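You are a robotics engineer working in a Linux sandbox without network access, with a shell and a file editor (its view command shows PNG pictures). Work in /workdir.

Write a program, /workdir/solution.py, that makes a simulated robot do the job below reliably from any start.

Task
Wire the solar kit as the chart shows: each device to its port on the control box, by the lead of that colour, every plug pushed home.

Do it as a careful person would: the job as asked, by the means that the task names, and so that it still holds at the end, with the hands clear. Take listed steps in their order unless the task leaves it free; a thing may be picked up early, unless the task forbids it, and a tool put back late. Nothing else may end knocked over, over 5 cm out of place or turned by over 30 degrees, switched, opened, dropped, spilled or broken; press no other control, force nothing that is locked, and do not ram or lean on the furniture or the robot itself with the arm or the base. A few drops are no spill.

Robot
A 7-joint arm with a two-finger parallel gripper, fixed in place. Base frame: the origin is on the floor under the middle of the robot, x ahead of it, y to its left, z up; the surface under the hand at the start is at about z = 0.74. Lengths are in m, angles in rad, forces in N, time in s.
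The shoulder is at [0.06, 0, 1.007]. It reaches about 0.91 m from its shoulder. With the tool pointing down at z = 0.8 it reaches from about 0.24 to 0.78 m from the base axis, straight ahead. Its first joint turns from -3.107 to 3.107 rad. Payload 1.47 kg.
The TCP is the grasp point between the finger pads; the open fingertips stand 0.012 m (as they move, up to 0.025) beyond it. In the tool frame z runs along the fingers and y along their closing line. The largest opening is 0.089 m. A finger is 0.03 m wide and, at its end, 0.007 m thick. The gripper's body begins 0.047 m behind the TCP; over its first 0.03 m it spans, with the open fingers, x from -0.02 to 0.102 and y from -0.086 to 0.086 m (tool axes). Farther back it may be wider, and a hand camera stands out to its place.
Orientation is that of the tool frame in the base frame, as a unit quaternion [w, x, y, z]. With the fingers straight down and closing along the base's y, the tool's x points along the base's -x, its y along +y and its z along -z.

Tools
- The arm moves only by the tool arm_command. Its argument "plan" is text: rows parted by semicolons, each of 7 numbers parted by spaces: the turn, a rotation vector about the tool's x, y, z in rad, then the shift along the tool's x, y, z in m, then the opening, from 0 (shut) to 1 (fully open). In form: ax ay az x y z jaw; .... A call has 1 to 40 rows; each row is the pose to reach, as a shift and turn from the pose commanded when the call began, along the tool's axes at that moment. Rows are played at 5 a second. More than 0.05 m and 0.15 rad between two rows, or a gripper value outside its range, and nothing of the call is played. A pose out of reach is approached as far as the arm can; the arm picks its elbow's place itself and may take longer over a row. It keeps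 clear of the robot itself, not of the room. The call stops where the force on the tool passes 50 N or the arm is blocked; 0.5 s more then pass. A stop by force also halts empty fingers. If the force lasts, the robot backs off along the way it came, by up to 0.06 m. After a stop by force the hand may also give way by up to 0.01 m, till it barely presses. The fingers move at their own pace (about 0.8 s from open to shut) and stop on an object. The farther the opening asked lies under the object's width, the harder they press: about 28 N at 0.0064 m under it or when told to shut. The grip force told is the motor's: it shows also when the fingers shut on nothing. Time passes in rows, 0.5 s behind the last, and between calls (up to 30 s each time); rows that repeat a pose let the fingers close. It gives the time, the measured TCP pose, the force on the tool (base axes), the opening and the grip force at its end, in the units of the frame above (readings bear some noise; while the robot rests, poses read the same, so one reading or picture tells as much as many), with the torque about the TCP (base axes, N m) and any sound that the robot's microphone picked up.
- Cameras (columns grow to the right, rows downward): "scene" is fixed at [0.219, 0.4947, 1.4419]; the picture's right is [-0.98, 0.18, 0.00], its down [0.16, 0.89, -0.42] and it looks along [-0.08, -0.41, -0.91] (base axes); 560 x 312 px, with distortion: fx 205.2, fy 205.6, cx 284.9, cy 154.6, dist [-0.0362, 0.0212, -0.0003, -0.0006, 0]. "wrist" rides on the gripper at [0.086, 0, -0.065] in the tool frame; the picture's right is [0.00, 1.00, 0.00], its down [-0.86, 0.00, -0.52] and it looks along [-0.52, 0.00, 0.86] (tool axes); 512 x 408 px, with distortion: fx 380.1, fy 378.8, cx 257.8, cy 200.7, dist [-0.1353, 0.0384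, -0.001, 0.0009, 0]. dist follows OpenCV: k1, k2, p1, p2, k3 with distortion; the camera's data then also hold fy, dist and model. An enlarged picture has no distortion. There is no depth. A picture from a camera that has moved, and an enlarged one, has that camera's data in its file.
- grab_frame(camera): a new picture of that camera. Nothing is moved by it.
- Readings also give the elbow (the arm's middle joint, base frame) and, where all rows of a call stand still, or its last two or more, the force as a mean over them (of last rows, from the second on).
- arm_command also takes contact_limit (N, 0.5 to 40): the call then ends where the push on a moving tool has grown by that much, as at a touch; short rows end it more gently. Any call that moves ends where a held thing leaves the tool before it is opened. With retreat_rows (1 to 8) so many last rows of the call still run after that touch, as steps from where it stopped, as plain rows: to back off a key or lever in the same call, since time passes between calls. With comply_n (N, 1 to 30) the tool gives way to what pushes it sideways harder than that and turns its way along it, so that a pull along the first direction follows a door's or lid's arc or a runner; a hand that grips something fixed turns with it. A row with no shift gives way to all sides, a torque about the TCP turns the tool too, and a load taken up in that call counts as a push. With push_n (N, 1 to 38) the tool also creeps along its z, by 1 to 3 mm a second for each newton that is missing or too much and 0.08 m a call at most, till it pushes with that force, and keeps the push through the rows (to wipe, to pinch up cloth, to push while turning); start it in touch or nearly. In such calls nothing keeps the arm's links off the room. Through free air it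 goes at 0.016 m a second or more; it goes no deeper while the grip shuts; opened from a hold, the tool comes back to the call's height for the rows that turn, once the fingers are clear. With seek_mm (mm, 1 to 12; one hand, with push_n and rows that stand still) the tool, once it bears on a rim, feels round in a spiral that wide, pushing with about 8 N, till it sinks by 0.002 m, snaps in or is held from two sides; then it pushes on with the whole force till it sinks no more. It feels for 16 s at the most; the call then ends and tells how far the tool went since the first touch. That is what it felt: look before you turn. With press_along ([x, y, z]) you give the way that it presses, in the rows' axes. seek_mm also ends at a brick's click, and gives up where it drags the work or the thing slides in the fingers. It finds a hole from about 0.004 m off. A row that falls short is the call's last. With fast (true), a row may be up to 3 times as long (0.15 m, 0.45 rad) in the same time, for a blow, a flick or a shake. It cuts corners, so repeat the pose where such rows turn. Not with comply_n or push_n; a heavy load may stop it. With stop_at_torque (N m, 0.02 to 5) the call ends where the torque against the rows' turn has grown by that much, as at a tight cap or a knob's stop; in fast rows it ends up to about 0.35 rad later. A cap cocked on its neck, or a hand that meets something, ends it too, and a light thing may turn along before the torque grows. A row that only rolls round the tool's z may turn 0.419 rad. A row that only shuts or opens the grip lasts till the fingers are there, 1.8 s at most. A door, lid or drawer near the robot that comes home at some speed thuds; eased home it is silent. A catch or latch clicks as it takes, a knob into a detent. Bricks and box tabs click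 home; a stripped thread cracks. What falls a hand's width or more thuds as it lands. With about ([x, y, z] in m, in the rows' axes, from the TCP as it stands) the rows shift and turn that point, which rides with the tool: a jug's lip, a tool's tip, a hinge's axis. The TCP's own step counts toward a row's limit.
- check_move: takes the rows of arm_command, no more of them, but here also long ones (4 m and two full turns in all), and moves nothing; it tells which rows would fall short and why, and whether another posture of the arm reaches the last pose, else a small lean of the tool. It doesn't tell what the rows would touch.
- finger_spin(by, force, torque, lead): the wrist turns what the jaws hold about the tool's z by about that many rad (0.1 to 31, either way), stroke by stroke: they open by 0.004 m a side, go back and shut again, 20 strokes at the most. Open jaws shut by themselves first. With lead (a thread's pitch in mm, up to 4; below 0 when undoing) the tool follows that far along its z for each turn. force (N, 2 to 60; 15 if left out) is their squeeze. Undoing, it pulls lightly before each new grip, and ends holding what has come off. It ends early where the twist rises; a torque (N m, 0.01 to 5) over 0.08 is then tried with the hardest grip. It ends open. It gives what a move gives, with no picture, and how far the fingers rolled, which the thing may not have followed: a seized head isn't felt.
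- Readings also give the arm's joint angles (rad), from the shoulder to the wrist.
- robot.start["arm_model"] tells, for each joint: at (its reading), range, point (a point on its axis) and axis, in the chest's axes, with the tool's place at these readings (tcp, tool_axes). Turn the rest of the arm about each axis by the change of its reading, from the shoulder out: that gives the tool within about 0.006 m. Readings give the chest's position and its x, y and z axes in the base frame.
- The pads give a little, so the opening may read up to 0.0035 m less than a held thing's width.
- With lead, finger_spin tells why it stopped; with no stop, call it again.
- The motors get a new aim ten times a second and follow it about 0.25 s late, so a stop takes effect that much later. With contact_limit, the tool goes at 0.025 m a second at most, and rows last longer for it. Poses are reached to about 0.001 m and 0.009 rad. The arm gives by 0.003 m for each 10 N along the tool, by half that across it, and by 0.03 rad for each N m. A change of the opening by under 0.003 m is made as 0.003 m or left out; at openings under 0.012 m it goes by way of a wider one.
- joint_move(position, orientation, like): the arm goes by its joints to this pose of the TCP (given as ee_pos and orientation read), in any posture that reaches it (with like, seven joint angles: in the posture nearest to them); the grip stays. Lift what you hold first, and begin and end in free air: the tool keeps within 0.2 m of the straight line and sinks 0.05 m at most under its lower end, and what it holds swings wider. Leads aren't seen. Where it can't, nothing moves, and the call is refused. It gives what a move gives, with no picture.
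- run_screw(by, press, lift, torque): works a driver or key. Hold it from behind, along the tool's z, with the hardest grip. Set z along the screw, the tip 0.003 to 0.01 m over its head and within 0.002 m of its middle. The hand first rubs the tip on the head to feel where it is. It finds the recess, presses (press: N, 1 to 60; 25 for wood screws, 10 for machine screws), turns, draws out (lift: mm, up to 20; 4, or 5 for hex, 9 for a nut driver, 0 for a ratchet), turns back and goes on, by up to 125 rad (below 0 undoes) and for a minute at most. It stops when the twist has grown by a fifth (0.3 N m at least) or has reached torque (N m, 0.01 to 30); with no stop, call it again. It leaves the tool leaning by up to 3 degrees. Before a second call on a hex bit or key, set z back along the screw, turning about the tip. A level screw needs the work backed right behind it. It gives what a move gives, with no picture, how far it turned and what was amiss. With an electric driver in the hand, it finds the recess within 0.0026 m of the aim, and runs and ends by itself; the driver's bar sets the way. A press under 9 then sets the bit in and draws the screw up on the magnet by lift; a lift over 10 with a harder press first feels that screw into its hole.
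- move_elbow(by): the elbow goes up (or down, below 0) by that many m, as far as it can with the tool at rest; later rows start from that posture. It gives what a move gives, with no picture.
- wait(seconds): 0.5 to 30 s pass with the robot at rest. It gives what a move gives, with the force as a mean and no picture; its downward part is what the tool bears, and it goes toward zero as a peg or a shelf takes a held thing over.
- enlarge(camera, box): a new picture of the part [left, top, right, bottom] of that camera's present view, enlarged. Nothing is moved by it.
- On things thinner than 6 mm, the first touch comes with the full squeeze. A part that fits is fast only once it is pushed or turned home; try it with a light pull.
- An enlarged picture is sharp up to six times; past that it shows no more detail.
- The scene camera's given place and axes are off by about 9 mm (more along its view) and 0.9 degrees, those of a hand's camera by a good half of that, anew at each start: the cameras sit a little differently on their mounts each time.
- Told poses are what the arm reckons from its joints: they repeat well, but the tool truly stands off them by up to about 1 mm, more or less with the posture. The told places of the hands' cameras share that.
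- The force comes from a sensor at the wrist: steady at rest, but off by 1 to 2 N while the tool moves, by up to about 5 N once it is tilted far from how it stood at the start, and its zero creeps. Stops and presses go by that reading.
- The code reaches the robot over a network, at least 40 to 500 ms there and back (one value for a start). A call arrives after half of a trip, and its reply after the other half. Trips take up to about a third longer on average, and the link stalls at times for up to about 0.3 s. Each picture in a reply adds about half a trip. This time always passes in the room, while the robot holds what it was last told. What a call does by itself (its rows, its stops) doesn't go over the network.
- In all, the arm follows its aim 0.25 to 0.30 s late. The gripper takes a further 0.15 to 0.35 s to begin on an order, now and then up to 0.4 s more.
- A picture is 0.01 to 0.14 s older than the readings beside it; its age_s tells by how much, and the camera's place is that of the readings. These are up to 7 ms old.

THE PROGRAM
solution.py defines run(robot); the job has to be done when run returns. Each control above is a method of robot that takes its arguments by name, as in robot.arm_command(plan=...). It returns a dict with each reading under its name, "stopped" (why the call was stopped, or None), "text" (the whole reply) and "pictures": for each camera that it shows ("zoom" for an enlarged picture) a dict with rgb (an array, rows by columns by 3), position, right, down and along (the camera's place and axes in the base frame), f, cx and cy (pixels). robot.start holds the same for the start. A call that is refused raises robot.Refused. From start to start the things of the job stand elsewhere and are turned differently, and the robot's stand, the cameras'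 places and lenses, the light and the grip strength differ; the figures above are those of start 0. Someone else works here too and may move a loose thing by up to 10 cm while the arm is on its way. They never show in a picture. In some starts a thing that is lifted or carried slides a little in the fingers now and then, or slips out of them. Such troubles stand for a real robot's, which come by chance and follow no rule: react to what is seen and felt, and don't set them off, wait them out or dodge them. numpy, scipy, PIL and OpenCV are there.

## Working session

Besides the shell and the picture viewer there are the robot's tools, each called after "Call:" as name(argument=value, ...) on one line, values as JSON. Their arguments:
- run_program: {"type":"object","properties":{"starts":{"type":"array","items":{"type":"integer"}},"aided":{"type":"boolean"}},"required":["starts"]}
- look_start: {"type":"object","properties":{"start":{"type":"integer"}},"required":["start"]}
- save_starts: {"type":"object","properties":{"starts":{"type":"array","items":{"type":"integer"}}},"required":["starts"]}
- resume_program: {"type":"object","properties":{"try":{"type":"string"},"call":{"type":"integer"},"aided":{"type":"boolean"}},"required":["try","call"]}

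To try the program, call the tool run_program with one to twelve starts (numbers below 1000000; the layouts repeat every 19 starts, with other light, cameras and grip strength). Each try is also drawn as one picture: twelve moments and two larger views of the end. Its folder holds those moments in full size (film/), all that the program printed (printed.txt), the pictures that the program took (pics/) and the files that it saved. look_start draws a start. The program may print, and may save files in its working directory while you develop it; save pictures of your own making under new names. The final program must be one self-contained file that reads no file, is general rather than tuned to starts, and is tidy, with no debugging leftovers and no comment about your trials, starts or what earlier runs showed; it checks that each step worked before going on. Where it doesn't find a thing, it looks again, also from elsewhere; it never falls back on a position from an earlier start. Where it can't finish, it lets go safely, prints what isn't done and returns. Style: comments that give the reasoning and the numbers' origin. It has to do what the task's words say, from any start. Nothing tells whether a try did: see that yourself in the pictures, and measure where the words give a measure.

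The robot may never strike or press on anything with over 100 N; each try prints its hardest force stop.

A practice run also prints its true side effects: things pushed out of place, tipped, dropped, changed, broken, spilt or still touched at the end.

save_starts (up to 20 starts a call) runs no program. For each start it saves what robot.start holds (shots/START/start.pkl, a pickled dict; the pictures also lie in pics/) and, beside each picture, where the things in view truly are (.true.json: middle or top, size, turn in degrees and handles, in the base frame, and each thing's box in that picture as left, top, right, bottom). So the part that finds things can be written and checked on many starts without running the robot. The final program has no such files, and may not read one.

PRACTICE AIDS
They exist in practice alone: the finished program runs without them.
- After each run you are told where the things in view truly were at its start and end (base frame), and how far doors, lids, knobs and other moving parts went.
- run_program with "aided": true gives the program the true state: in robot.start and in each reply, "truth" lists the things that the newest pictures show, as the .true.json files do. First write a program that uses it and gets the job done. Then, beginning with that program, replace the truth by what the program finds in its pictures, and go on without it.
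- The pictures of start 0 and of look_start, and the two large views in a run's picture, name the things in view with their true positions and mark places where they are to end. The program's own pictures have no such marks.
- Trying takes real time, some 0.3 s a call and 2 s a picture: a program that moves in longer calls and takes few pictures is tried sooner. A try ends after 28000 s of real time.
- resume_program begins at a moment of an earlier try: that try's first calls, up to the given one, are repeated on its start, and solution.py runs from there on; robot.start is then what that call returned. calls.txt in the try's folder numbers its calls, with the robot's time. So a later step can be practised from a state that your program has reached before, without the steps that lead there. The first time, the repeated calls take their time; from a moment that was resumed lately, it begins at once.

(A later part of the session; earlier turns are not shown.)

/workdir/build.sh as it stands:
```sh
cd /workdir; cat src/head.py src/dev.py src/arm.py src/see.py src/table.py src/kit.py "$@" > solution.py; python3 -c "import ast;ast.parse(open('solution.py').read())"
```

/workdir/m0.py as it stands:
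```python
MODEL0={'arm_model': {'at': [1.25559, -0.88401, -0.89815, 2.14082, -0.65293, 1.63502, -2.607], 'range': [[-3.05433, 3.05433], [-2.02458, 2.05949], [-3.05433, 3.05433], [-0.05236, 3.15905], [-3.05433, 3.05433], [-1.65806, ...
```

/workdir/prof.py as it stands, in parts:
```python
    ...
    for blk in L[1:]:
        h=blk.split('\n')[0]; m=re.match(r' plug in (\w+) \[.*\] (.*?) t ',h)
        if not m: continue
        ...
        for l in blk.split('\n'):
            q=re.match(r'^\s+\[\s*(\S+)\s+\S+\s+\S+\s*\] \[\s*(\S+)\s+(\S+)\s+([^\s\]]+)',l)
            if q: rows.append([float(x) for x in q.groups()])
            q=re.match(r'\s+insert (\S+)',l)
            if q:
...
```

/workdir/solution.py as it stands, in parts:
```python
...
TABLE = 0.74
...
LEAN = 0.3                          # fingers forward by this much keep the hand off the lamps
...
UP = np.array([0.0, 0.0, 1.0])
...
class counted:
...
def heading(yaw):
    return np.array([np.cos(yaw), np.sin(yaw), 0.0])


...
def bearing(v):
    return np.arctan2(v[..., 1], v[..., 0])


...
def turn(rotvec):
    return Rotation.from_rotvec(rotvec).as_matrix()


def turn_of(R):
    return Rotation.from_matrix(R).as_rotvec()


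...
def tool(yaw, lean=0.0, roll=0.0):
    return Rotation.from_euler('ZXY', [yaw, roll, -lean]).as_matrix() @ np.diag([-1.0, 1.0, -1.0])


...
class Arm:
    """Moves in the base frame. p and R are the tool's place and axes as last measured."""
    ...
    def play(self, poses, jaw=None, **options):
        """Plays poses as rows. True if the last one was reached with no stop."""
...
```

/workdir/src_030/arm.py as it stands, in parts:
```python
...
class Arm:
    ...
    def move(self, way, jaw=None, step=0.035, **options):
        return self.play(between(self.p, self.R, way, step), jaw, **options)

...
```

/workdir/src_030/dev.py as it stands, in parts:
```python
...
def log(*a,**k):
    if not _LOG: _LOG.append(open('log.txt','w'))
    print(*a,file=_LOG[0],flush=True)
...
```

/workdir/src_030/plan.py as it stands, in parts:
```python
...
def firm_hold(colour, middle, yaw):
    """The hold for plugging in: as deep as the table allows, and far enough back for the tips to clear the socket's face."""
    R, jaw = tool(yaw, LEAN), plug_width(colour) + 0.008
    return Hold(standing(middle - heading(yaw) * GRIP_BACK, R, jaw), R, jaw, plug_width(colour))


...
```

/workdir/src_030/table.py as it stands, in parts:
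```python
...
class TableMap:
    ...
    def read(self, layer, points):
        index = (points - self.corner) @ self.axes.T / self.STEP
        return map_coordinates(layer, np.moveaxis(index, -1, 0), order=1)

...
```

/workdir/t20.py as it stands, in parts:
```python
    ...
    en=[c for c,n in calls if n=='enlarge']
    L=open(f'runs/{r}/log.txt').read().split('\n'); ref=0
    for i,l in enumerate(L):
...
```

View /workdir/v/a.png

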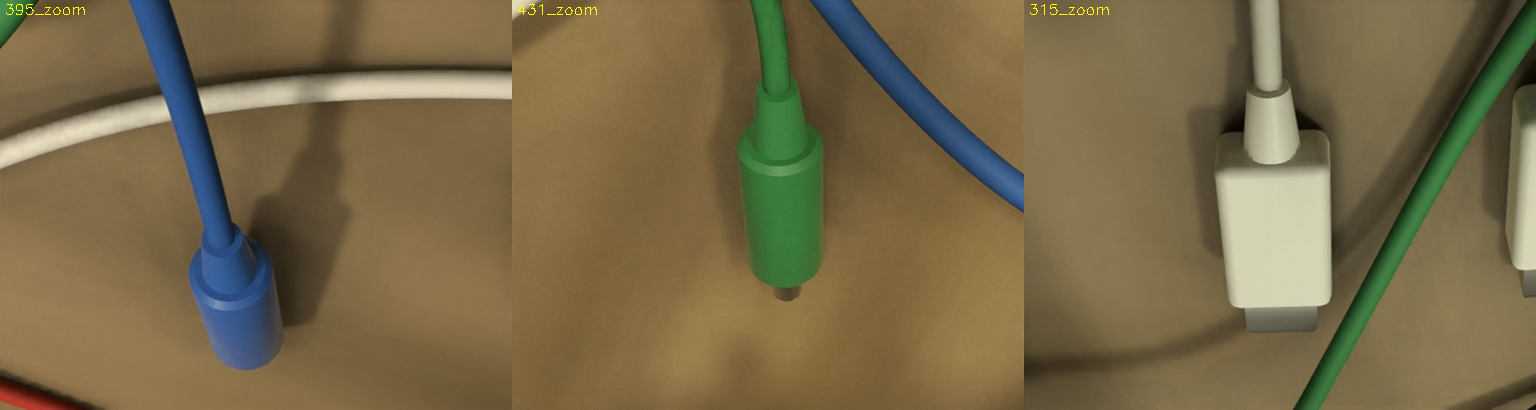

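```bash
cd /workdir && sed -n 76,84p runs/030_start29/calls.txt | tr '\n' ';'; cat > ex30.py <<'E'
def run(robot):
    robot.start.update(MODEL0); robot=counted(robot); arm=Arm(robot); arm.jaw=0
    yaw=bearing(-arm.R[:,0]); R=tool(yaw,LEAN); inward=heading(yaw); A=turn(UP*yaw); start=p0=arm.p.copy()
    h=firm_hold('blue',np.zeros(3),yaw); lever=inward*0.032-UP*(h.p[2]-TABLE-0.0065); local=R.T@lever
    arm.play([(start,R)]*2); zero=arm.force; zt=np.array(arm.reply['ft_torque']); out=[]
    def state():
        f=arm.force-zero; pin=arm.p+arm.R@local-lever
        return f,-f@inward,(pin-p0)@inward
    def go(rv,want):
        nonlocal start
        f,push,gone=state()
        if push>2: start=start+np.clip((f+push*inward)*0.00015,-0.0005,0.0005)
        R1=turn(A@np.array(rv,float))@R
        arm.play([(start+inward*(gone+np.clip((want-push)*0.0004,-0.001,0.0018))+lever-R1@local,R1)]*2)
        f,push,gone=state(); t=(np.array(arm.reply['ft_torque'])-zt-np.cross(arm.R@local,f))@A
        out.append('%s%.1f:%.0f,%.1f,%.1f t%s a%s'%(''.join('%+d'%(v*100) for v in rv[1:])+' ' if any(rv) else '',gone*1e3,push,(f@A)[1],f[2],','.join('%.0f'%(v*1000) for v in t),','.join('%.0f'%(v*1000) for v in (turn_of(arm.R@R.T)@A)[1:])))
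        return arm.snaps or gone>0.017
    for _ in range(14):
        if go((0,0,0),16) or state()[1]>14: break
    for rv in [(0,y,z) for y,z in ((0,0),(0,.02),(0,.04),(0,.02),(0,0),(0,-.02),(0,-.04),(0,-.02),(0,0),(.025,0),(.05,0),(.075,0),(.05,0),(.025,0),(0,0),(-.025,0),(-.05,0),(-.075,0),(-.05,0),(0,0))]:
        if go(rv,12): break
    print('\n'.join(out),'snaps',arm.snaps)
E
cp solution.py solution_030.py; sh build.sh src/plan.py m0.py ex30.py
```

```text
76 167.9 s arm_command;77 168.0 s enlarge;78 168.2 s enlarge;79 172.2 s arm_command;80 173.1 s arm_command;81 174.1 s arm_command;82 175.2 s arm_command;83 176.2 s arm_command;84 177.3 s arm_command;
```

Call:
resume_program(try="030_start29", call=80)

```text
start 29: the program ran to its end; ended at 206 s after 31 calls; force stops 0; side effects: solar blue lead b is still touched; picture: runs/031_start29/film.png
truly, at the start (base frame, m): yellow lead middle [0.522, 0.161, 0.742]; yellow plug middle [0.49, 0.025, 0.746], turned 176.0 degrees; yellow plug middle [0.535, 0.022, 0.746], turned 176.0 degrees; red lead middle [0.306, -0.187, 0.742]; red plug middle [0.297, -0.048, 0.746], turned -6.0 degrees; red plug middle [0.342, -0.052, 0.746], turned -6.0 degrees; blue lead middle [0.363, 0.224, 0.742]; blue plug middle [0.325, 0.089, 0.746], turned 174.0 degrees; blue plug middle [0.37, 0.084, 0.746], turned 174.0 degrees; green lead middle [0.518, 0.251, 0.743]; green plug middle [0.479, 0.126, 0.746], turned 156.0 degrees; green plug middle [0.52, 0.108, 0.746], turned 156.0 degrees; white lead middle [0.482, -0.229, 0.742]; white plug middle [0.417, -0.11, 0.745], turned 26.0 degrees; white plug middle [0.457, -0.09, 0.745], turned 26.0 degrees
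truly, at the end (base frame, m): yellow plug middle [0.535, 0.022, 0.746], turned 176.0 degrees; red lead middle [0.306, -0.187, 0.742]; red plug middle [0.297, -0.048, 0.746], turned -6.0 degrees; red plug middle [0.342, -0.052, 0.746], turned -6.0 degrees; blue lead middle [0.458, -0.011, 0.768]; blue plug middle [0.536, -0.09, 0.776], turned 90.0 degrees; white lead middle [0.482, -0.229, 0.742]; white plug middle [0.417, -0.11, 0.745], turned 26.0 degrees; white plug middle [0.457, -0.09, 0.745], turned 26.0 degrees; control box middle [0.628, 0.083, 0.793], turned -93.0 degrees; wiring chart middle [0.81, 0.03, 0.891], turned -88.0 degrees
2.5:-0,0.0,-0.3 t-0,5,-0 a3,2
3.3:0,0.2,-0.2 t-44,-29,-26 a1,1
5.3:0,0.1,-0.1 t-32,-18,-13 a-7,-1
6.0:3,0.1,-0.7 t18,-4,7 a5,1
6.9:5,-0.5,-0.4 t-9,-16,-23 a5,-2
7.1:9,-0.0,1.7 t11,-31,-7 a7,-2
7.2:10,0.4,0.6 t-19,12,-24 a1,7
8.5:11,0.3,-0.8 t33,3,13 a1,-2
8.6:13,0.8,-1.7 t20,-21,-7 a3,-1
9.2:16,2.6,-0.4 t11,-2,-17 a5,3
9.2:13,1.9,-1.9 t27,-15,-4 a-1,4
+0+2 9.4:12,2.3,-1.8 t-21,14,-4 a-1,21
+0+4 9.6:12,2.0,-2.0 t36,-15,12 a1,33
+0+2 9.5:12,0.6,-0.6 t5,-15,11 a-5,24
9.5:14,-0.7,0.7 t23,23,3 a1,-5
+0-2 9.6:12,-1.4,1.2 t-11,-16,-26 a-3,-23
+0-4 9.6:13,-1.5,1.8 t-17,-37,12 a3,-40
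+0-2 9.7:11,-1.1,1.2 t25,55,-15 a-3,-20
9.9:12,-1.2,1.5 t-16,50,-14 a1,-1
+2+0 9.8:10,-1.1,0.4 t35,27,5 a27,6
+5+0 9.9:13,-0.4,0.5 t27,-29,11 a53,-3
+7+0 10.0:9,-0.1,-2.8 t-8,24,-46 a69,4
+5+0 9.9:12,0.8,-1.1 t19,-23,0 a59,5
+2+0 10.1:15,1.0,0.5 t26,-44,20 a19,-4
9.9:12,0.7,-0.5 t12,40,-4 a1,-1
-2+0 9.9:12,1.9,0.3 t8,44,6 a-30,0
-5+0 9.9:13,0.9,1.3 t10,23,9 a-48,0
-7+0 9.8:11,0.2,-0.1 t26,5,5 a-74,0
-5+0 10.1:12,-0.2,-1.0 t52,29,16 a-52,-2
10.0:11,-0.6,-1.2 t-7,-9,2 a-1,-3 snaps 0
```

```bash
cd /workdir && cat > t21.py <<'E'
import re,sys,numpy as np,matplotlib; matplotlib.use('Agg'); import matplotlib.pyplot as plt
runs=sys.argv[1:]; fig,ax=plt.subplots(len(runs),2,figsize=(15,2.3*len(runs)),squeeze=False)
for i,r in enumerate(runs):
    L=open(f'runs/{r}/log.txt').read().split('\n>>')
    for blk in L[1:]:
        h=blk.split('\n')[0]; m=re.match(r' plug in (\w+) \[.*\] (.*?) t ',h)
        if not m: continue
        rows=[]
        for l in blk.split('\n'):
            q=re.match(r'^\s+\[\s*(\S+)\s+\S+\s+\S+\s*\] \[\s*(\S+)\s+(\S+)\s+([^\s\]]+)',l)
            if q: rows.append([float(x) for x in q.groups()])
            q=re.match(r'\s+insert (\S+)',l)
            if q:
                a=np.array(rows); rows=[]
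                if q[1] in('home','stuck') and len(a):
                    ax[i,int('port' not in m[2])].plot(a[:,0],-a[:,1],'.-' if q[1]=='home' else 'x--',color={'white':'k','yellow':'orange'}.get(m[1],m[1]))
    for a in ax[i]: a.set_xlim(3,18); a.set_ylim(0,31); a.grid(); a.set_ylabel(r[-2:])
plt.tight_layout(); plt.savefig('v/a.png',dpi=80)
E
python3 t21.py 030_start39 030_start40 030_start50 030_start25 030_start27 030_start29
```

```text
Traceback (most recent call last):
  File "/workdir/t21.py", line 1, in <module>
    import re,sys,numpy as np,matplotlib; matplotlib.use('Agg'); import matplotlib.pyplot as plt
    ^^^^^^^^^^^^^^^^^^^^^^^^^^^^^^^^^^^^
ModuleNotFoundError: No module named 'matplotlib'
```

View /workdir/v/a.png

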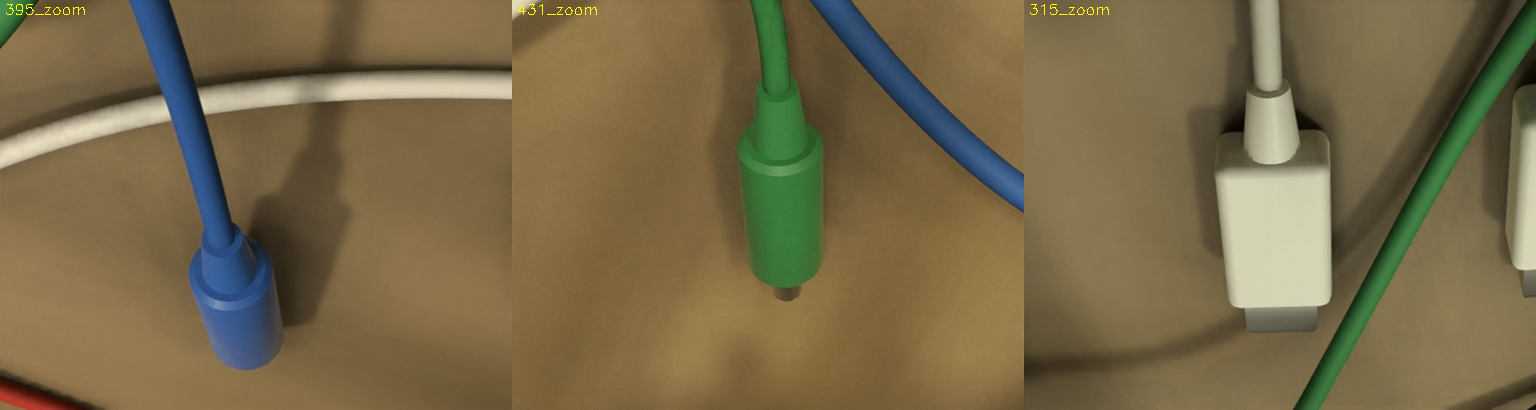

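```bash
cd /workdir && cat > t21.py <<'E'
import re,sys,numpy as np,cv2
runs=sys.argv[1:]; W,H=620,190; im=np.full((H*len(runs),2*W,3),255,np.uint8)
C={'white':(0,0,0),'yellow':(0,170,230),'red':(0,0,255),'blue':(255,60,0),'green':(0,160,0)}
for i,r in enumerate(runs):
    P=lambda k,x,f:(int(k*W+20+(x-3)*39),int(i*H+H-12-f*5.5))
    for k in (0,1):
        for x in range(3,19,3): cv2.line(im,P(k,x,0),P(k,x,30),(220,)*3); cv2.putText(im,str(x),P(k,x,-2),0,0.35,(0,0,0))
        for f in range(0,31,10): cv2.line(im,P(k,3,f),P(k,18,f),(220,)*3)
        cv2.putText(im,r[-2:]+' '+('port','device')[k],P(k,3.1,27),0,0.45,(0,0,0))
    for blk in open(f'runs/{r}/log.txt').read().split('\n>>')[1:]:
        m=re.match(r' plug in (\w+) \[.*\] (.*?) t ',blk.split('\n')[0]); rows=[]
        if not m: continue
        for l in blk.split('\n'):
            q=re.match(r'^\s+\[\s*(\S+)\s+\S+\s+\S+\s*\] \[\s*(\S+)\s+(\S+)\s+([^\s\]]+)',l)
            if q: rows.append([float(x) for x in q.groups()])
            q=re.match(r'\s+insert (\S+)',l)
            if q:
                pts=[P(int('port' not in m[2]),a[0],-a[1]) for a in rows if a[0]>3]; rows=[]
                if q[1] in('home','stuck') and pts:
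                    cv2.polylines(im,[np.array(pts)],False,C[m[1]],1,16); [cv2.circle(im,p,2,C[m[1]],-1) for p in pts]
                    if q[1]=='stuck': cv2.drawMarker(im,pts[-1],C[m[1]],cv2.MARKER_TILTED_CROSS,12,2)
cv2.imwrite('v/a.png',im)
E
python3 t21.py 030_start39 030_start40 030_start50 030_start25 030_start27 030_start29
```

```text
(no output)
```

View /workdir/v/a.png

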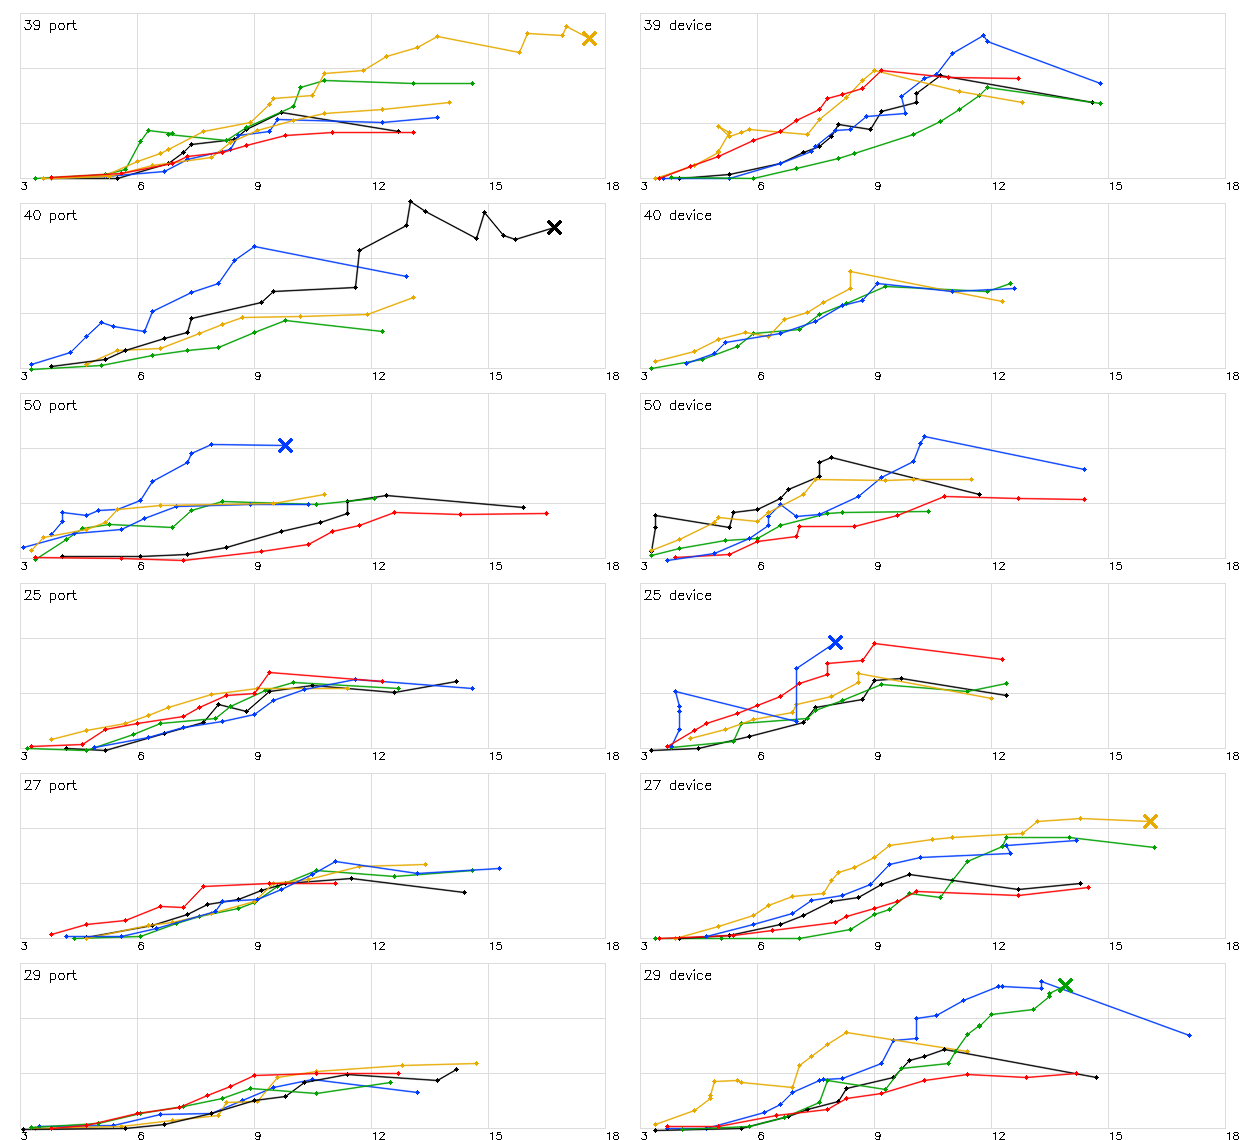

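```bash
cd /workdir && cat > ex31.py <<'E'
def run(robot):
    robot.start.update(MODEL0); robot=counted(robot); arm=Arm(robot); arm.jaw=0
    yaw=bearing(-arm.R[:,0]); R=tool(yaw,LEAN); inward=heading(yaw); A=turn(UP*yaw); start=p0=arm.p.copy()
    h=firm_hold('blue',np.zeros(3),yaw); lever=inward*0.032-UP*(h.p[2]-TABLE-0.0065); local=R.T@lever
    arm.play([(start,R)]*2); zero=arm.force; zt=np.array(arm.reply['ft_torque']); out=[]
    def state():
        f=arm.force-zero; pin=arm.p+arm.R@local-lever
        return f,-f@inward,(pin-p0)@inward
    def go(rv,want,bias=0):
        nonlocal start
        f,push,gone=state()
        if abs(push)>2: start=start+np.clip((f+push*inward-UP*bias)*0.00015,-0.0005,0.0005)
        R1=turn(A@np.array(rv,float))@R
        arm.play([(start+inward*(gone+np.clip((want-push)*0.0004,-0.002,0.0018))+lever-R1@local,R1)]*2)
        f,push,gone=state(); t=(np.array(arm.reply['ft_torque'])-zt-np.cross(arm.R@local,f))@A
        if abs(push)>7: out.append('%.1f:%.0f,%.0f,%.0f'%(gone*1e3,push,(f@A)[1],f[2])+(' t%.0f'%(t[1]*100) if want>0 else ''))
    for rv,bias in VARIANTS:
        n=arm.snaps; out.append('\n%s %s'%(rv,bias))
        for _ in range(22):
            go(rv,25,bias)
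            if arm.snaps>n: out.append('SNAP'); break
            if state()[2]>0.017: break
        out.append('OUT')
        for _ in range(30):
            go(rv,-25)
            if state()[2]<0.002: break
        start=p0; arm.play([(start,R)]*2)
    print(' | '.join(out))
VARIANTS=[((0,0,0),4),((0,0,0),0),((0,-0.08,0),0),((0,0.08,0),0)]
E
sh build.sh src/plan.py m0.py ex31.py
```

```text
(no output)
```

Call:
resume_program(try="030_start29", call=80)

```text
start 29: the program ran to its end; ended at 320 s after 138 calls; force stops 0; side effects: solar blue lead b is still touched; picture: runs/032_start29/film.png
truly, at the start (base frame, m): yellow lead middle [0.522, 0.161, 0.742]; yellow plug middle [0.49, 0.025, 0.746], turned 176.0 degrees; yellow plug middle [0.535, 0.022, 0.746], turned 176.0 degrees; red lead middle [0.306, -0.187, 0.742]; red plug middle [0.297, -0.048, 0.746], turned -6.0 degrees; red plug middle [0.342, -0.052, 0.746], turned -6.0 degrees; blue lead middle [0.363, 0.224, 0.742]; blue plug middle [0.325, 0.089, 0.746], turned 174.0 degrees; blue plug middle [0.37, 0.084, 0.746], turned 174.0 degrees; green lead middle [0.518, 0.251, 0.743]; green plug middle [0.479, 0.126, 0.746], turned 156.0 degrees; green plug middle [0.52, 0.108, 0.746], turned 156.0 degrees; white lead middle [0.482, -0.229, 0.742]; white plug middle [0.417, -0.11, 0.745], turned 26.0 degrees; white plug middle [0.457, -0.09, 0.745], turned 26.0 degrees
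truly, at the end (base frame, m): yellow plug middle [0.535, 0.022, 0.746], turned 176.0 degrees; red lead middle [0.306, -0.187, 0.742]; red plug middle [0.297, -0.048, 0.746], turned -6.0 degrees; red plug middle [0.342, -0.052, 0.746], turned -6.0 degrees; blue lead middle [0.453, -0.01, 0.765]; blue plug middle [0.521, -0.091, 0.78], turned 93.0 degrees; white lead middle [0.482, -0.229, 0.742]; white plug middle [0.417, -0.11, 0.745], turned 26.0 degrees; white plug middle [0.457, -0.09, 0.745], turned 26.0 degrees; control box middle [0.628, 0.083, 0.793], turned -93.0 degrees; wiring chart middle [0.81, 0.03, 0.891], turned -88.0 degrees

(0, 0, 0) 4 | 6.9:10,0,3 t-1 | 7.0:12,0,3 t-4 | 7.3:15,1,3 t-4 | 7.4:18,1,3 t-2 | 9.5:16,2,1 t-3 | 9.9:20,3,3 t-5 | 10.5:23,2,3 t-6 | 10.6:23,0,1 t-6 | 11.0:24,1,-0 t-7 | 11.0:25,0,0 t-6 | 12.0:23,-1,-1 t-4 | 12.2:23,-2,-1 t-6 | 13.2:23,-2,-0 t-3 | 13.8:25,-1,1 t-6 | 13.8:24,-2,1 t-7 | 14.9:23,-1,1 t-8 | 14.9:25,0,2 t-5 | OUT | 15.0:21,1,2 | 15.1:18,2,0 | 15.0:11,3,-4 | 12.8:-7,-2,6 | 
(0, 0, 0) 0 | 9.5:7,0,1 t-3 | 9.5:11,-0,2 t-8 | 9.6:13,-1,0 t-9 | 9.5:17,-1,-2 t-11 | 9.5:19,-2,-1 t-12 | 9.5:22,-1,-2 t-13 | 9.6:24,-2,-2 t-14 | 9.6:26,-0,-1 t-12 | 9.6:25,0,-3 t-15 | 9.6:25,1,-2 t-9 | 9.7:25,1,-1 t-13 | 9.7:26,1,1 t-13 | 9.7:26,2,0 t-13 | 9.8:25,0,2 t-14 | 9.7:26,1,3 t-19 | 9.7:26,-0,2 t-13 | OUT | 9.7:19,0,-2 | 9.8:15,-0,-4 | 9.6:12,-1,-3 | 9.6:9,-0,0 | 
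(0, -0.08, 0) 0 | 10.1:10,0,2 t-5 | 10.0:15,-0,2 t-7 | 10.1:15,-0,1 t-7 | 10.1:19,-0,-1 t-10 | 10.1:22,-0,-1 t-10 | 10.1:21,-0,-4 t-11 | 10.1:25,-1,-3 t-11 | 10.1:25,-0,-3 t-14 | 10.1:25,-0,-3 t-11 | 10.2:24,0,-4 t-12 | 10.1:26,1,-1 t-14 | 10.3:28,0,3 t-13 | 10.3:26,1,2 t-11 | 10.7:27,-0,3 t-19 | 10.7:23,1,1 t-12 | OUT | 10.7:18,1,-2 | 10.6:13,1,-4 | 10.4:10,0,-2 | 
(0, 0.08, 0) 0 | 9.5:11,-1,2 t-4 | 9.7:11,-0,-0 t-4 | 9.6:15,-0,-1 t-6 | 9.7:18,-1,-1 t-5 | 9.6:21,-0,-0 t-9 | 9.7:22,-0,-2 t-14 | 9.6:27,1,0 t-16 | 9.7:25,-0,-1 t-17 | 9.7:23,1,-3 t-13 | 9.7:26,1,-2 t-13 | 9.7:27,1,-0 t-16 | 9.7:25,1,1 t-12 | 9.7:26,0,2 t-10 | 9.7:26,-0,1 t-16 | 9.7:24,-0,0 t-17 | OUT | 9.7:19,-1,-1 | 9.8:15,-0,-2 | 9.8:11,-1,-3 | 9.8:8,-1,-2
```

```bash
cd /workdir && grep -l PROBE runs/*/log.txt runs/*/printed.txt 2>/dev/null | tr '\n' ' '; grep -h -c "PROBE brought" runs/*/log.txt | tr '\n' ' '; f=$(grep -l "PROBE brought" runs/*/log.txt | tail -1); grep -E "PROBE|insert" $f | cut -c1-120 | head -12
```

```text
runs/023_start1/log.txt runs/023_start12/log.txt runs/023_start4/log.txt runs/023_start9/log.txt runs/029_start21/log.txt runs/029_start21/printed.txt 0 0 0 0 0 0 0 0 0 0 0 0 0 0 0 0 0 0 0 0 0 0 0 0 0 0 0 10 10 10 10 0 0 0 0 0 0 0 0 0 0 0 0 0 0     PROBE taken [ 0.6 -0.5  0.5] yaw 0 tilt 90 z [0.74, 0.751]
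    PROBE brought [1.2 0.4 0.7] yaw 0 tilt 90 z [0.829, 0.84]
    insert home end [0.2 0.4 0.7] aim [0.     0.     0.0008] call 63
    PROBE pushed [ 1.  -0.5  0.4] yaw 0 tilt 90 z [0.77, 0.782]
    PROBE taken [1.7 0.4 0.2] yaw -1 tilt 90 z [0.74, 0.751]
    PROBE brought [ 1.5  0.5 -0.1] yaw 0 tilt 90 z [0.829, 0.84]
    insert stuck end [ 2.8 -3.2  1. ] aim [0.     0.0002 0.0007] call 107
    PROBE pushed [ 1.6 -0.2 -0.3] yaw 0 tilt 90 z [0.771, 0.782]
    PROBE taken [ 2.5 -0.   0.9] yaw -1 tilt 90 z [0.74, 0.753]
    PROBE brought [ 2.8 -0.1 -0.9] yaw 0 tilt 90 z [0.827, 0.841]
    insert home end [-2.4  0.7  2.2] aim [0.     0.0002 0.0007] call 153
    PROBE pushed [ 2.5 -0.5 -1.2] yaw 0 tilt 89 z [0.769, 0.783]
```

```bash
cd /workdir && python3 - <<'E'
import re,numpy as np
for r in ('1','12','4','9'):
    for blk in open(f'runs/023_start{r}/log.txt').read().split('\n>>')[1:]:
        m=re.match(r' plug in (\w+) \[.*\] (.*?) t ',blk.split('\n')[0])
        if not m or 'PROBE brought' not in blk: continue
        F=[-float(q[1]) for q in re.finditer(r'^\s+\[.*?\] \[\s*(\S+)',blk,re.M)]
        P=re.findall(r'PROBE (\w+) \[(.*?)\] yaw (\S+) tilt (\S+)',blk); res=re.findall(r'insert (\S+)',blk)
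        print(r,m[1][0],'P' if 'port' in m[2] else 'D','F%2.0f'%max(F or [0]),'+'.join(x[0] for x in res),' '.join('%s:z%s y%s t%s'%(p[0][0],p[1].split()[2],p[2],p[3]) for p in P[1:3]),end=' | ')
    print()
E
```

```text
1 w D F13 h b:z-0.7 y0 t90 p:z-0.2 y0 t90 | 1 w P F15 s b:z-0.6 y0 t90 p:z-0.8 y-1 t90 | 1 g D F10 h b:z-0.4 y-1 t90 p:z-0.5 y-1 t91 | 1 g P F18 m+h b:z-0.1 y1 t89 p:z-0.1 y1 t89 | 1 y D F 9 h b:z0.6 y-1 t90 p:z0.4 y-1 t90 | 1 y P F12 h b:z-0.3 y-3 t90 p:z0.4 y-3 t90 | 1 b D F25 s b:z-0.1 y-1 t90 p:z-0.9 y0 t92 | 1 b P F10 h b:z-0.7 y-1 t90 p:z-0.5 y-1 t90 | 1 r D F 9 h b:z0.4 y-1 t91 p:z-0.1 y-1 t92 | 1 r P F10 h b:z-0.3 y-1 t90 p:z-0.9 y-1 t90 | 
12 w D F15 h b:z-0.2 y0 t90 p:z-0.1 y0 t90 | 12 w P F11 h b:z0. y0 t90 p:z-0.2 y0 t90 | 12 y D F19 h b:z0.3 y0 t91 p:z-0.2 y1 t87 | 12 y P F12 h b:z0.3 y0 t90 p:z0. y0 t90 | 12 b D F28 s b:z-0.5 y0 t90 p:z-0.4 y1 t89 | 12 b P F14 h b:z1.1 y-9 t87 p:z0.3 y-9 t87 | 12 r P F16 h b:z0.5 y-3 t90 p:z0.2 y0 t90 | 12 r D F 9 h b:z-0.1 y-2 t90 p:z0.1 y-1 t90 | 12 g D F23 h b:z-0. y0 t90 p:z-0.7 y1 t87 | 12 g P F12 h b:z0.5 y-2 t91 p:z0. y-2 t91 | 
4 w D F16 h b:z0.2 y0 t90 p:z-0.2 y0 t90 | 4 w P F12 h b:z0.1 y0 t90 p:z-0.2 y0 t90 | 4 g D F13 h b:z-1.1 y-1 t90 p:z-0.2 y-1 t91 | 4 g P F14 m+h b:z-0.2 y0 t90 p:z-0.4 y0 t90 | 4 y D F22 h b:z0.1 y0 t90 p:z0.1 y1 t87 | 4 y P F14 h b:z-0.3 y0 t90 p:z-0.3 y0 t90 | 4 b D F16 h b:z-0.1 y-1 t93 p:z-0.5 y0 t92 | 4 b P F13 h b:z0.2 y1 t90 p:z-0.4 y1 t90 | 4 r P F16 h b:z-0.1 y0 t90 p:z0. y-1 t90 | 4 r D F11 h b:z-0.1 y0 t88 p:z0.5 y0 t88 | 
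9 w D F12 h b:z0.7 y0 t90 p:z0.4 y0 t90 | 9 w P F15 s b:z-0.1 y0 t90 p:z-0.3 y0 t90 | 9 g D F14 h b:z-0.9 y0 t90 p:z-1.2 y0 t89 | 9 g P F11 h b:z-1. y0 t90 p:z-0.5 y0 t90 | 9 y D F 8 h b:z0.5 y-2 t90 p:z-0.1 y-1 t89 | 9 y P F11 h b:z-0.4 y-2 t90 p:z0.3 y-1 t90 | 9 b D F25 s b:z0.7 y0 t91 p:z1.7 y0 t88 | 9 b P F15 m+h b:z-0.6 y1 t87 p:z-0.3 y1 t87 | 9 r D F12 h b:z0.2 y-1 t90 p:z-0.2 y-1 t90 | 9 r P F 9 h b:z-0.4 y0 t90 p:z-0.6 y0 t90 | 
```

```bash
cd /workdir && cat > ex32.py <<'E'
def run(robot):
    robot.start.update(MODEL0); robot=counted(robot); arm=Arm(robot); arm.jaw=0
    yaw=bearing(-arm.R[:,0]); R=tool(yaw,LEAN); inward=heading(yaw); A=turn(UP*yaw); start=p0=arm.p.copy()
    arm.play([(start,R)]*2); zero=arm.force; out=[]
    def state():
        f=arm.force-zero
        return f,-f@inward,(arm.p-p0)@inward
    def show(t=''):
        f,push,gone=state(); d=(arm.p-p0)@A*1e3; out.append('%s%.1f,%.1f,%.1f:%.0f,%.0f,%.0f'%(t,*d,push,(f@A)[1],f[2]))
    def go(want):
        nonlocal start
        f,push,gone=state()
        if abs(push)>2: start=start+np.clip((f+push*inward)*0.00015,-0.0005,0.0005)
        arm.play([(start+inward*(gone+np.clip((want-push)*0.0004,-0.002,0.0018)),R)]*2); show()
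    for _ in range(12):
        go(10)
        if state()[2]>0.0072 or state()[1]>7: break
    for dist in (0.013,0.003,0.003,0.003):
        g=state()[2]; n=int(dist/0.0025+1)
        arm.play([(start+inward*(g+dist*(k+1)/n),R) for k in range(n)]); show('LONG ')
        if arm.snaps: break
    print(' | '.join(out),arm.snaps)
E
sh build.sh src/plan.py m0.py ex32.py
```

```text
(no output)
```

Call:
resume_program(try="030_start29", call=80)

```text
start 29: the program ran to its end; ended at 185 s after 10 calls; force stops 0; side effects: solar blue lead b is still touched; picture: runs/033_start29/film.png
truly, at the start (base frame, m): yellow lead middle [0.522, 0.161, 0.742]; yellow plug middle [0.49, 0.025, 0.746], turned 176.0 degrees; yellow plug middle [0.535, 0.022, 0.746], turned 176.0 degrees; red lead middle [0.306, -0.187, 0.742]; red plug middle [0.297, -0.048, 0.746], turned -6.0 degrees; red plug middle [0.342, -0.052, 0.746], turned -6.0 degrees; blue lead middle [0.363, 0.224, 0.742]; blue plug middle [0.325, 0.089, 0.746], turned 174.0 degrees; blue plug middle [0.37, 0.084, 0.746], turned 174.0 degrees; green lead middle [0.518, 0.251, 0.743]; green plug middle [0.479, 0.126, 0.746], turned 156.0 degrees; green plug middle [0.52, 0.108, 0.746], turned 156.0 degrees; white lead middle [0.482, -0.229, 0.742]; white plug middle [0.417, -0.11, 0.745], turned 26.0 degrees; white plug middle [0.457, -0.09, 0.745], turned 26.0 degrees
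truly, at the end (base frame, m): yellow plug middle [0.491, 0.025, 0.747], turned 176.0 degrees; yellow plug middle [0.535, 0.022, 0.746], turned 176.0 degrees; red lead middle [0.306, -0.187, 0.742]; red plug middle [0.297, -0.048, 0.746], turned -6.0 degrees; red plug middle [0.342, -0.052, 0.746], turned -6.0 degrees; blue lead middle [0.46, -0.013, 0.769]; blue plug middle [0.541, -0.09, 0.776], turned 90.0 degrees; white lead middle [0.482, -0.229, 0.742]; white plug middle [0.417, -0.11, 0.745], turned 26.0 degrees; white plug middle [0.457, -0.09, 0.745], turned 26.0 degrees; control box middle [0.628, 0.083, 0.793], turned -93.0 degrees; wiring chart middle [0.81, 0.03, 0.891], turned -88.0 degrees
2.6,0.0,1.1:-0,-0,0 | 3.3,0.0,-0.2:0,0,-0 | 5.1,0.2,-0.4:-0,0,-0 | 6.2,-0.3,-0.7:3,0,0 | 6.6,0.1,-0.6:5,-1,-0 | 6.9,0.0,-0.5:8,0,-0 | LONG 11.6,0.7,-2.5:25,0,2 | LONG 12.0,1.0,-2.7:28,0,-2 | LONG 17.4,1.0,-0.2:22,2,-4 1
```

```bash
cd /workdir && cat > ex33.py <<'E'
def run(robot):
    robot.start.update(MODEL0); robot=counted(robot); arm=Arm(robot); arm.jaw=0
    yaw=bearing(-arm.R[:,0]); R=tool(yaw,LEAN); inward=heading(yaw); A=turn(UP*yaw); p0=arm.p.copy()
    lever=A@(0.030,0,-0.022); local=R.T@lever
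    arm.play([(p0,R)]*2); zero=arm.force; out=[]; zt=np.array(arm.reply['ft_torque'])
    def show(t=''):
        f=arm.force-zero; d=(arm.p+arm.R@local-lever-p0)@A*1e3; m=(np.array(arm.reply['ft_torque'])-zt-np.cross(arm.R@local,f))@A*100
        out.append('%s%.1f,%.1f,%.1f:%.0f,%.0f,%.0f t%.0f,%.0f'%(t,*d,*(f@A),*m[1:]))
    def pose(x,y,z,rv): R1=turn(A@np.array(rv,float))@R; return p0+A@(x,y,z)+lever-R1@local,R1
    for y,z,rv in VAR:
        out.append('\n%s %s %s'%(y,z,rv))
        arm.move([pose(0.003,0,0,(0,0,0))]); arm.play([pose(0.003,0,0,(0,0,0))]*2)
        x0=(arm.p-p0)@inward
        rows=[pose(x,y*1e-3*np.clip((x-0.009)/0.008,0,1),0.0004+z*1e-3*np.clip((x-0.009)/0.008,0,1),np.array(rv)*np.clip((x-0.009)/0.008,0,1)) for x in np.arange(0.005,0.0191,0.002)]
        arm.play(rows+rows[-1:]); show()
        if arm.snaps: out.append('SNAP'); break
        for _ in range(8):
            g=(arm.p-p0)@inward
            if g<0.004: break
            arm.play([pose(g-0.006,0,0.0004,(0,0,0))]*2)
    print(' '.join(out),arm.snaps)
VAR=[(0,0,(0,0,0)),(0,1.5,(0,0,0)),(0,3,(0,0,0)),(0,-1.5,(0,0,0)),(1.5,1.5,(0,0,0)),(-1.5,1.5,(0,0,0)),(0,1.5,(0,0,0.06)),(0,1.5,(0,0,-0.06)),(0,1.5,(0.15,0,0)),(0,1.5,(-0.15,0,0)),(0,1.5,(0,0.08,0)),(0,1.5,(0,-0.08,0)),(0,0,(0,0,0))]
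E
sh build.sh src/plan.py m0.py ex33.py
```

```text
(no output)
```

Call:
resume_program(try="030_start29", call=80)

```text
start 29: the program crashed; ended at 239 s after 53 calls; force stops 0; side effects: solar blue lead b is still touched; picture: runs/034_start29/film.png
truly, at the start (base frame, m): yellow lead middle [0.522, 0.161, 0.742]; yellow plug middle [0.49, 0.025, 0.746], turned 176.0 degrees; yellow plug middle [0.535, 0.022, 0.746], turned 176.0 degrees; red lead middle [0.306, -0.187, 0.742]; red plug middle [0.297, -0.048, 0.746], turned -6.0 degrees; red plug middle [0.342, -0.052, 0.746], turned -6.0 degrees; blue lead middle [0.363, 0.224, 0.742]; blue plug middle [0.325, 0.089, 0.746], turned 174.0 degrees; blue plug middle [0.37, 0.084, 0.746], turned 174.0 degrees; green lead middle [0.518, 0.251, 0.743]; green plug middle [0.479, 0.126, 0.746], turned 156.0 degrees; green plug middle [0.52, 0.108, 0.746], turned 156.0 degrees; white lead middle [0.482, -0.229, 0.742]; white plug middle [0.417, -0.11, 0.745], turned 26.0 degrees; white plug middle [0.457, -0.09, 0.745], turned 26.0 degrees
truly, at the end (base frame, m): yellow plug middle [0.491, 0.025, 0.747], turned 176.0 degrees; yellow plug middle [0.535, 0.022, 0.746], turned 176.0 degrees; red lead middle [0.306, -0.187, 0.742]; red plug middle [0.297, -0.048, 0.746], turned -6.0 degrees; red plug middle [0.342, -0.052, 0.746], turned -6.0 degrees; blue lead middle [0.46, -0.011, 0.774]; blue plug middle [0.533, -0.091, 0.774], turned 83.0 degrees; white lead middle [0.482, -0.229, 0.742]; white plug middle [0.417, -0.11, 0.745], turned 26.0 degrees; white plug middle [0.457, -0.09, 0.745], turned 26.0 degrees; control box middle [0.628, 0.083, 0.793], turned -93.0 degrees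; wiring chart middle [0.81, 0.03, 0.891], turned -88.0 degrees
Traceback (most recent call last):
  File "solution.py", line 1240, in run
    arm.play([pose(g-0.006,0,0.0004,(0,0,0))]*2)
    ~~~~~~~~^^^^^^^^^^^^^^^^^^^^^^^^^^^^^^^^^^^^
  File "solution.py", line 247, in play
    self.note(self.robot.arm_command(plan='; '.join(' '.join('%.5f' % v for v in row) for row in rows), **options))
              ~~~~~~~~~~~~~~~~~~~~~~^^^^^^^^^^^^^^^^^^^^^^^^^^^^^^^^^^^^^^^^^^^^^^^^^^^^^^^^^^^^^^^^^^^^^^^^^^^^^^
  File "solution.py", line 73, in f
    try: r=v(**a)
           ~^^^^^
Refused: row 1 steps farther than a row can; nothing moved
```

```bash
cd /workdir && sed -i 's/(0,1.5,(0.15,0,0)),(0,1.5,(-0.15,0,0))/(0,1.5,(0.12,0,0)),(0,1.5,(-0.12,0,0))/' ex33.py && sh build.sh src/plan.py m0.py ex33.py
```

```text
(no output)
```

Call:
resume_program(try="030_start29", call=80)

```text
start 29: the program ran to its end; ended at 273 s after 79 calls; force stops 0; side effects: solar blue lead b is still touched; picture: runs/035_start29/film.png
truly, at the start (base frame, m): yellow lead middle [0.522, 0.161, 0.742]; yellow plug middle [0.49, 0.025, 0.746], turned 176.0 degrees; yellow plug middle [0.535, 0.022, 0.746], turned 176.0 degrees; red lead middle [0.306, -0.187, 0.742]; red plug middle [0.297, -0.048, 0.746], turned -6.0 degrees; red plug middle [0.342, -0.052, 0.746], turned -6.0 degrees; blue lead middle [0.363, 0.224, 0.742]; blue plug middle [0.325, 0.089, 0.746], turned 174.0 degrees; blue plug middle [0.37, 0.084, 0.746], turned 174.0 degrees; green lead middle [0.518, 0.251, 0.743]; green plug middle [0.479, 0.126, 0.746], turned 156.0 degrees; green plug middle [0.52, 0.108, 0.746], turned 156.0 degrees; white lead middle [0.482, -0.229, 0.742];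 white plug middle [0.417, -0.11, 0.745], turned 26.0 degrees; white plug middle [0.457, -0.09, 0.745], turned 26.0 degrees
truly, at the end (base frame, m): yellow plug middle [0.535, 0.022, 0.746], turned 176.0 degrees; red lead middle [0.306, -0.187, 0.742]; red plug middle [0.297, -0.048, 0.746], turned -6.0 degrees; red plug middle [0.342, -0.052, 0.746], turned -6.0 degrees; blue lead middle [0.462, -0.009, 0.78]; blue plug middle [0.522, -0.091, 0.773], turned 80.0 degrees; white lead middle [0.482, -0.229, 0.742]; white plug middle [0.417, -0.11, 0.745], turned 26.0 degrees; white plug middle [0.457, -0.09, 0.745], turned 26.0 degrees; control box middle [0.628, 0.083, 0.793], turned -93.0 degrees; wiring chart middle [0.81, 0.03, 0.891], turned -88.0 degrees

0 0 (0, 0, 0) 10.1,0.8,-3.9:-17,1,1 t-1,-0 
0 1.5 (0, 0, 0) 6.4,0.6,-3.1:-24,-1,6 t4,-0 
0 3 (0, 0, 0) 8.2,0.3,-0.0:-23,-0,6 t5,-2 
0 -1.5 (0, 0, 0) 8.3,0.7,-3.2:-24,0,8 t-1,-1 
1.5 1.5 (0, 0, 0) 10.8,1.1,-1.4:-16,-1,2 t-2,-1 
-1.5 1.5 (0, 0, 0) 7.7,-0.1,-2.1:-24,1,7 t7,1 
0 1.5 (0, 0, 0.06) 7.9,-0.1,-2.2:-22,-1,6 t10,1 
0 1.5 (0, 0, -0.06) 8.6,0.1,-1.1:-21,-0,6 t13,-2 
0 1.5 (0.12, 0, 0) 9.0,-0.1,-1.8:-21,-1,6 t14,1 
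0 1.5 (-0.12, 0, 0) 9.9,1.0,-2.2:-19,1,5 t16,-1 
0 1.5 (0, 0.08, 0) 11.5,-0.6,-0.4:-14,-0,4 t20,-1 
0 1.5 (0, -0.08, 0) 12.3,0.2,-1.3:-14,0,4 t24,-3 
0 0 (0, 0, 0) 14.3,-0.2,-1.2:-8,-0,2 t11,1 0
```

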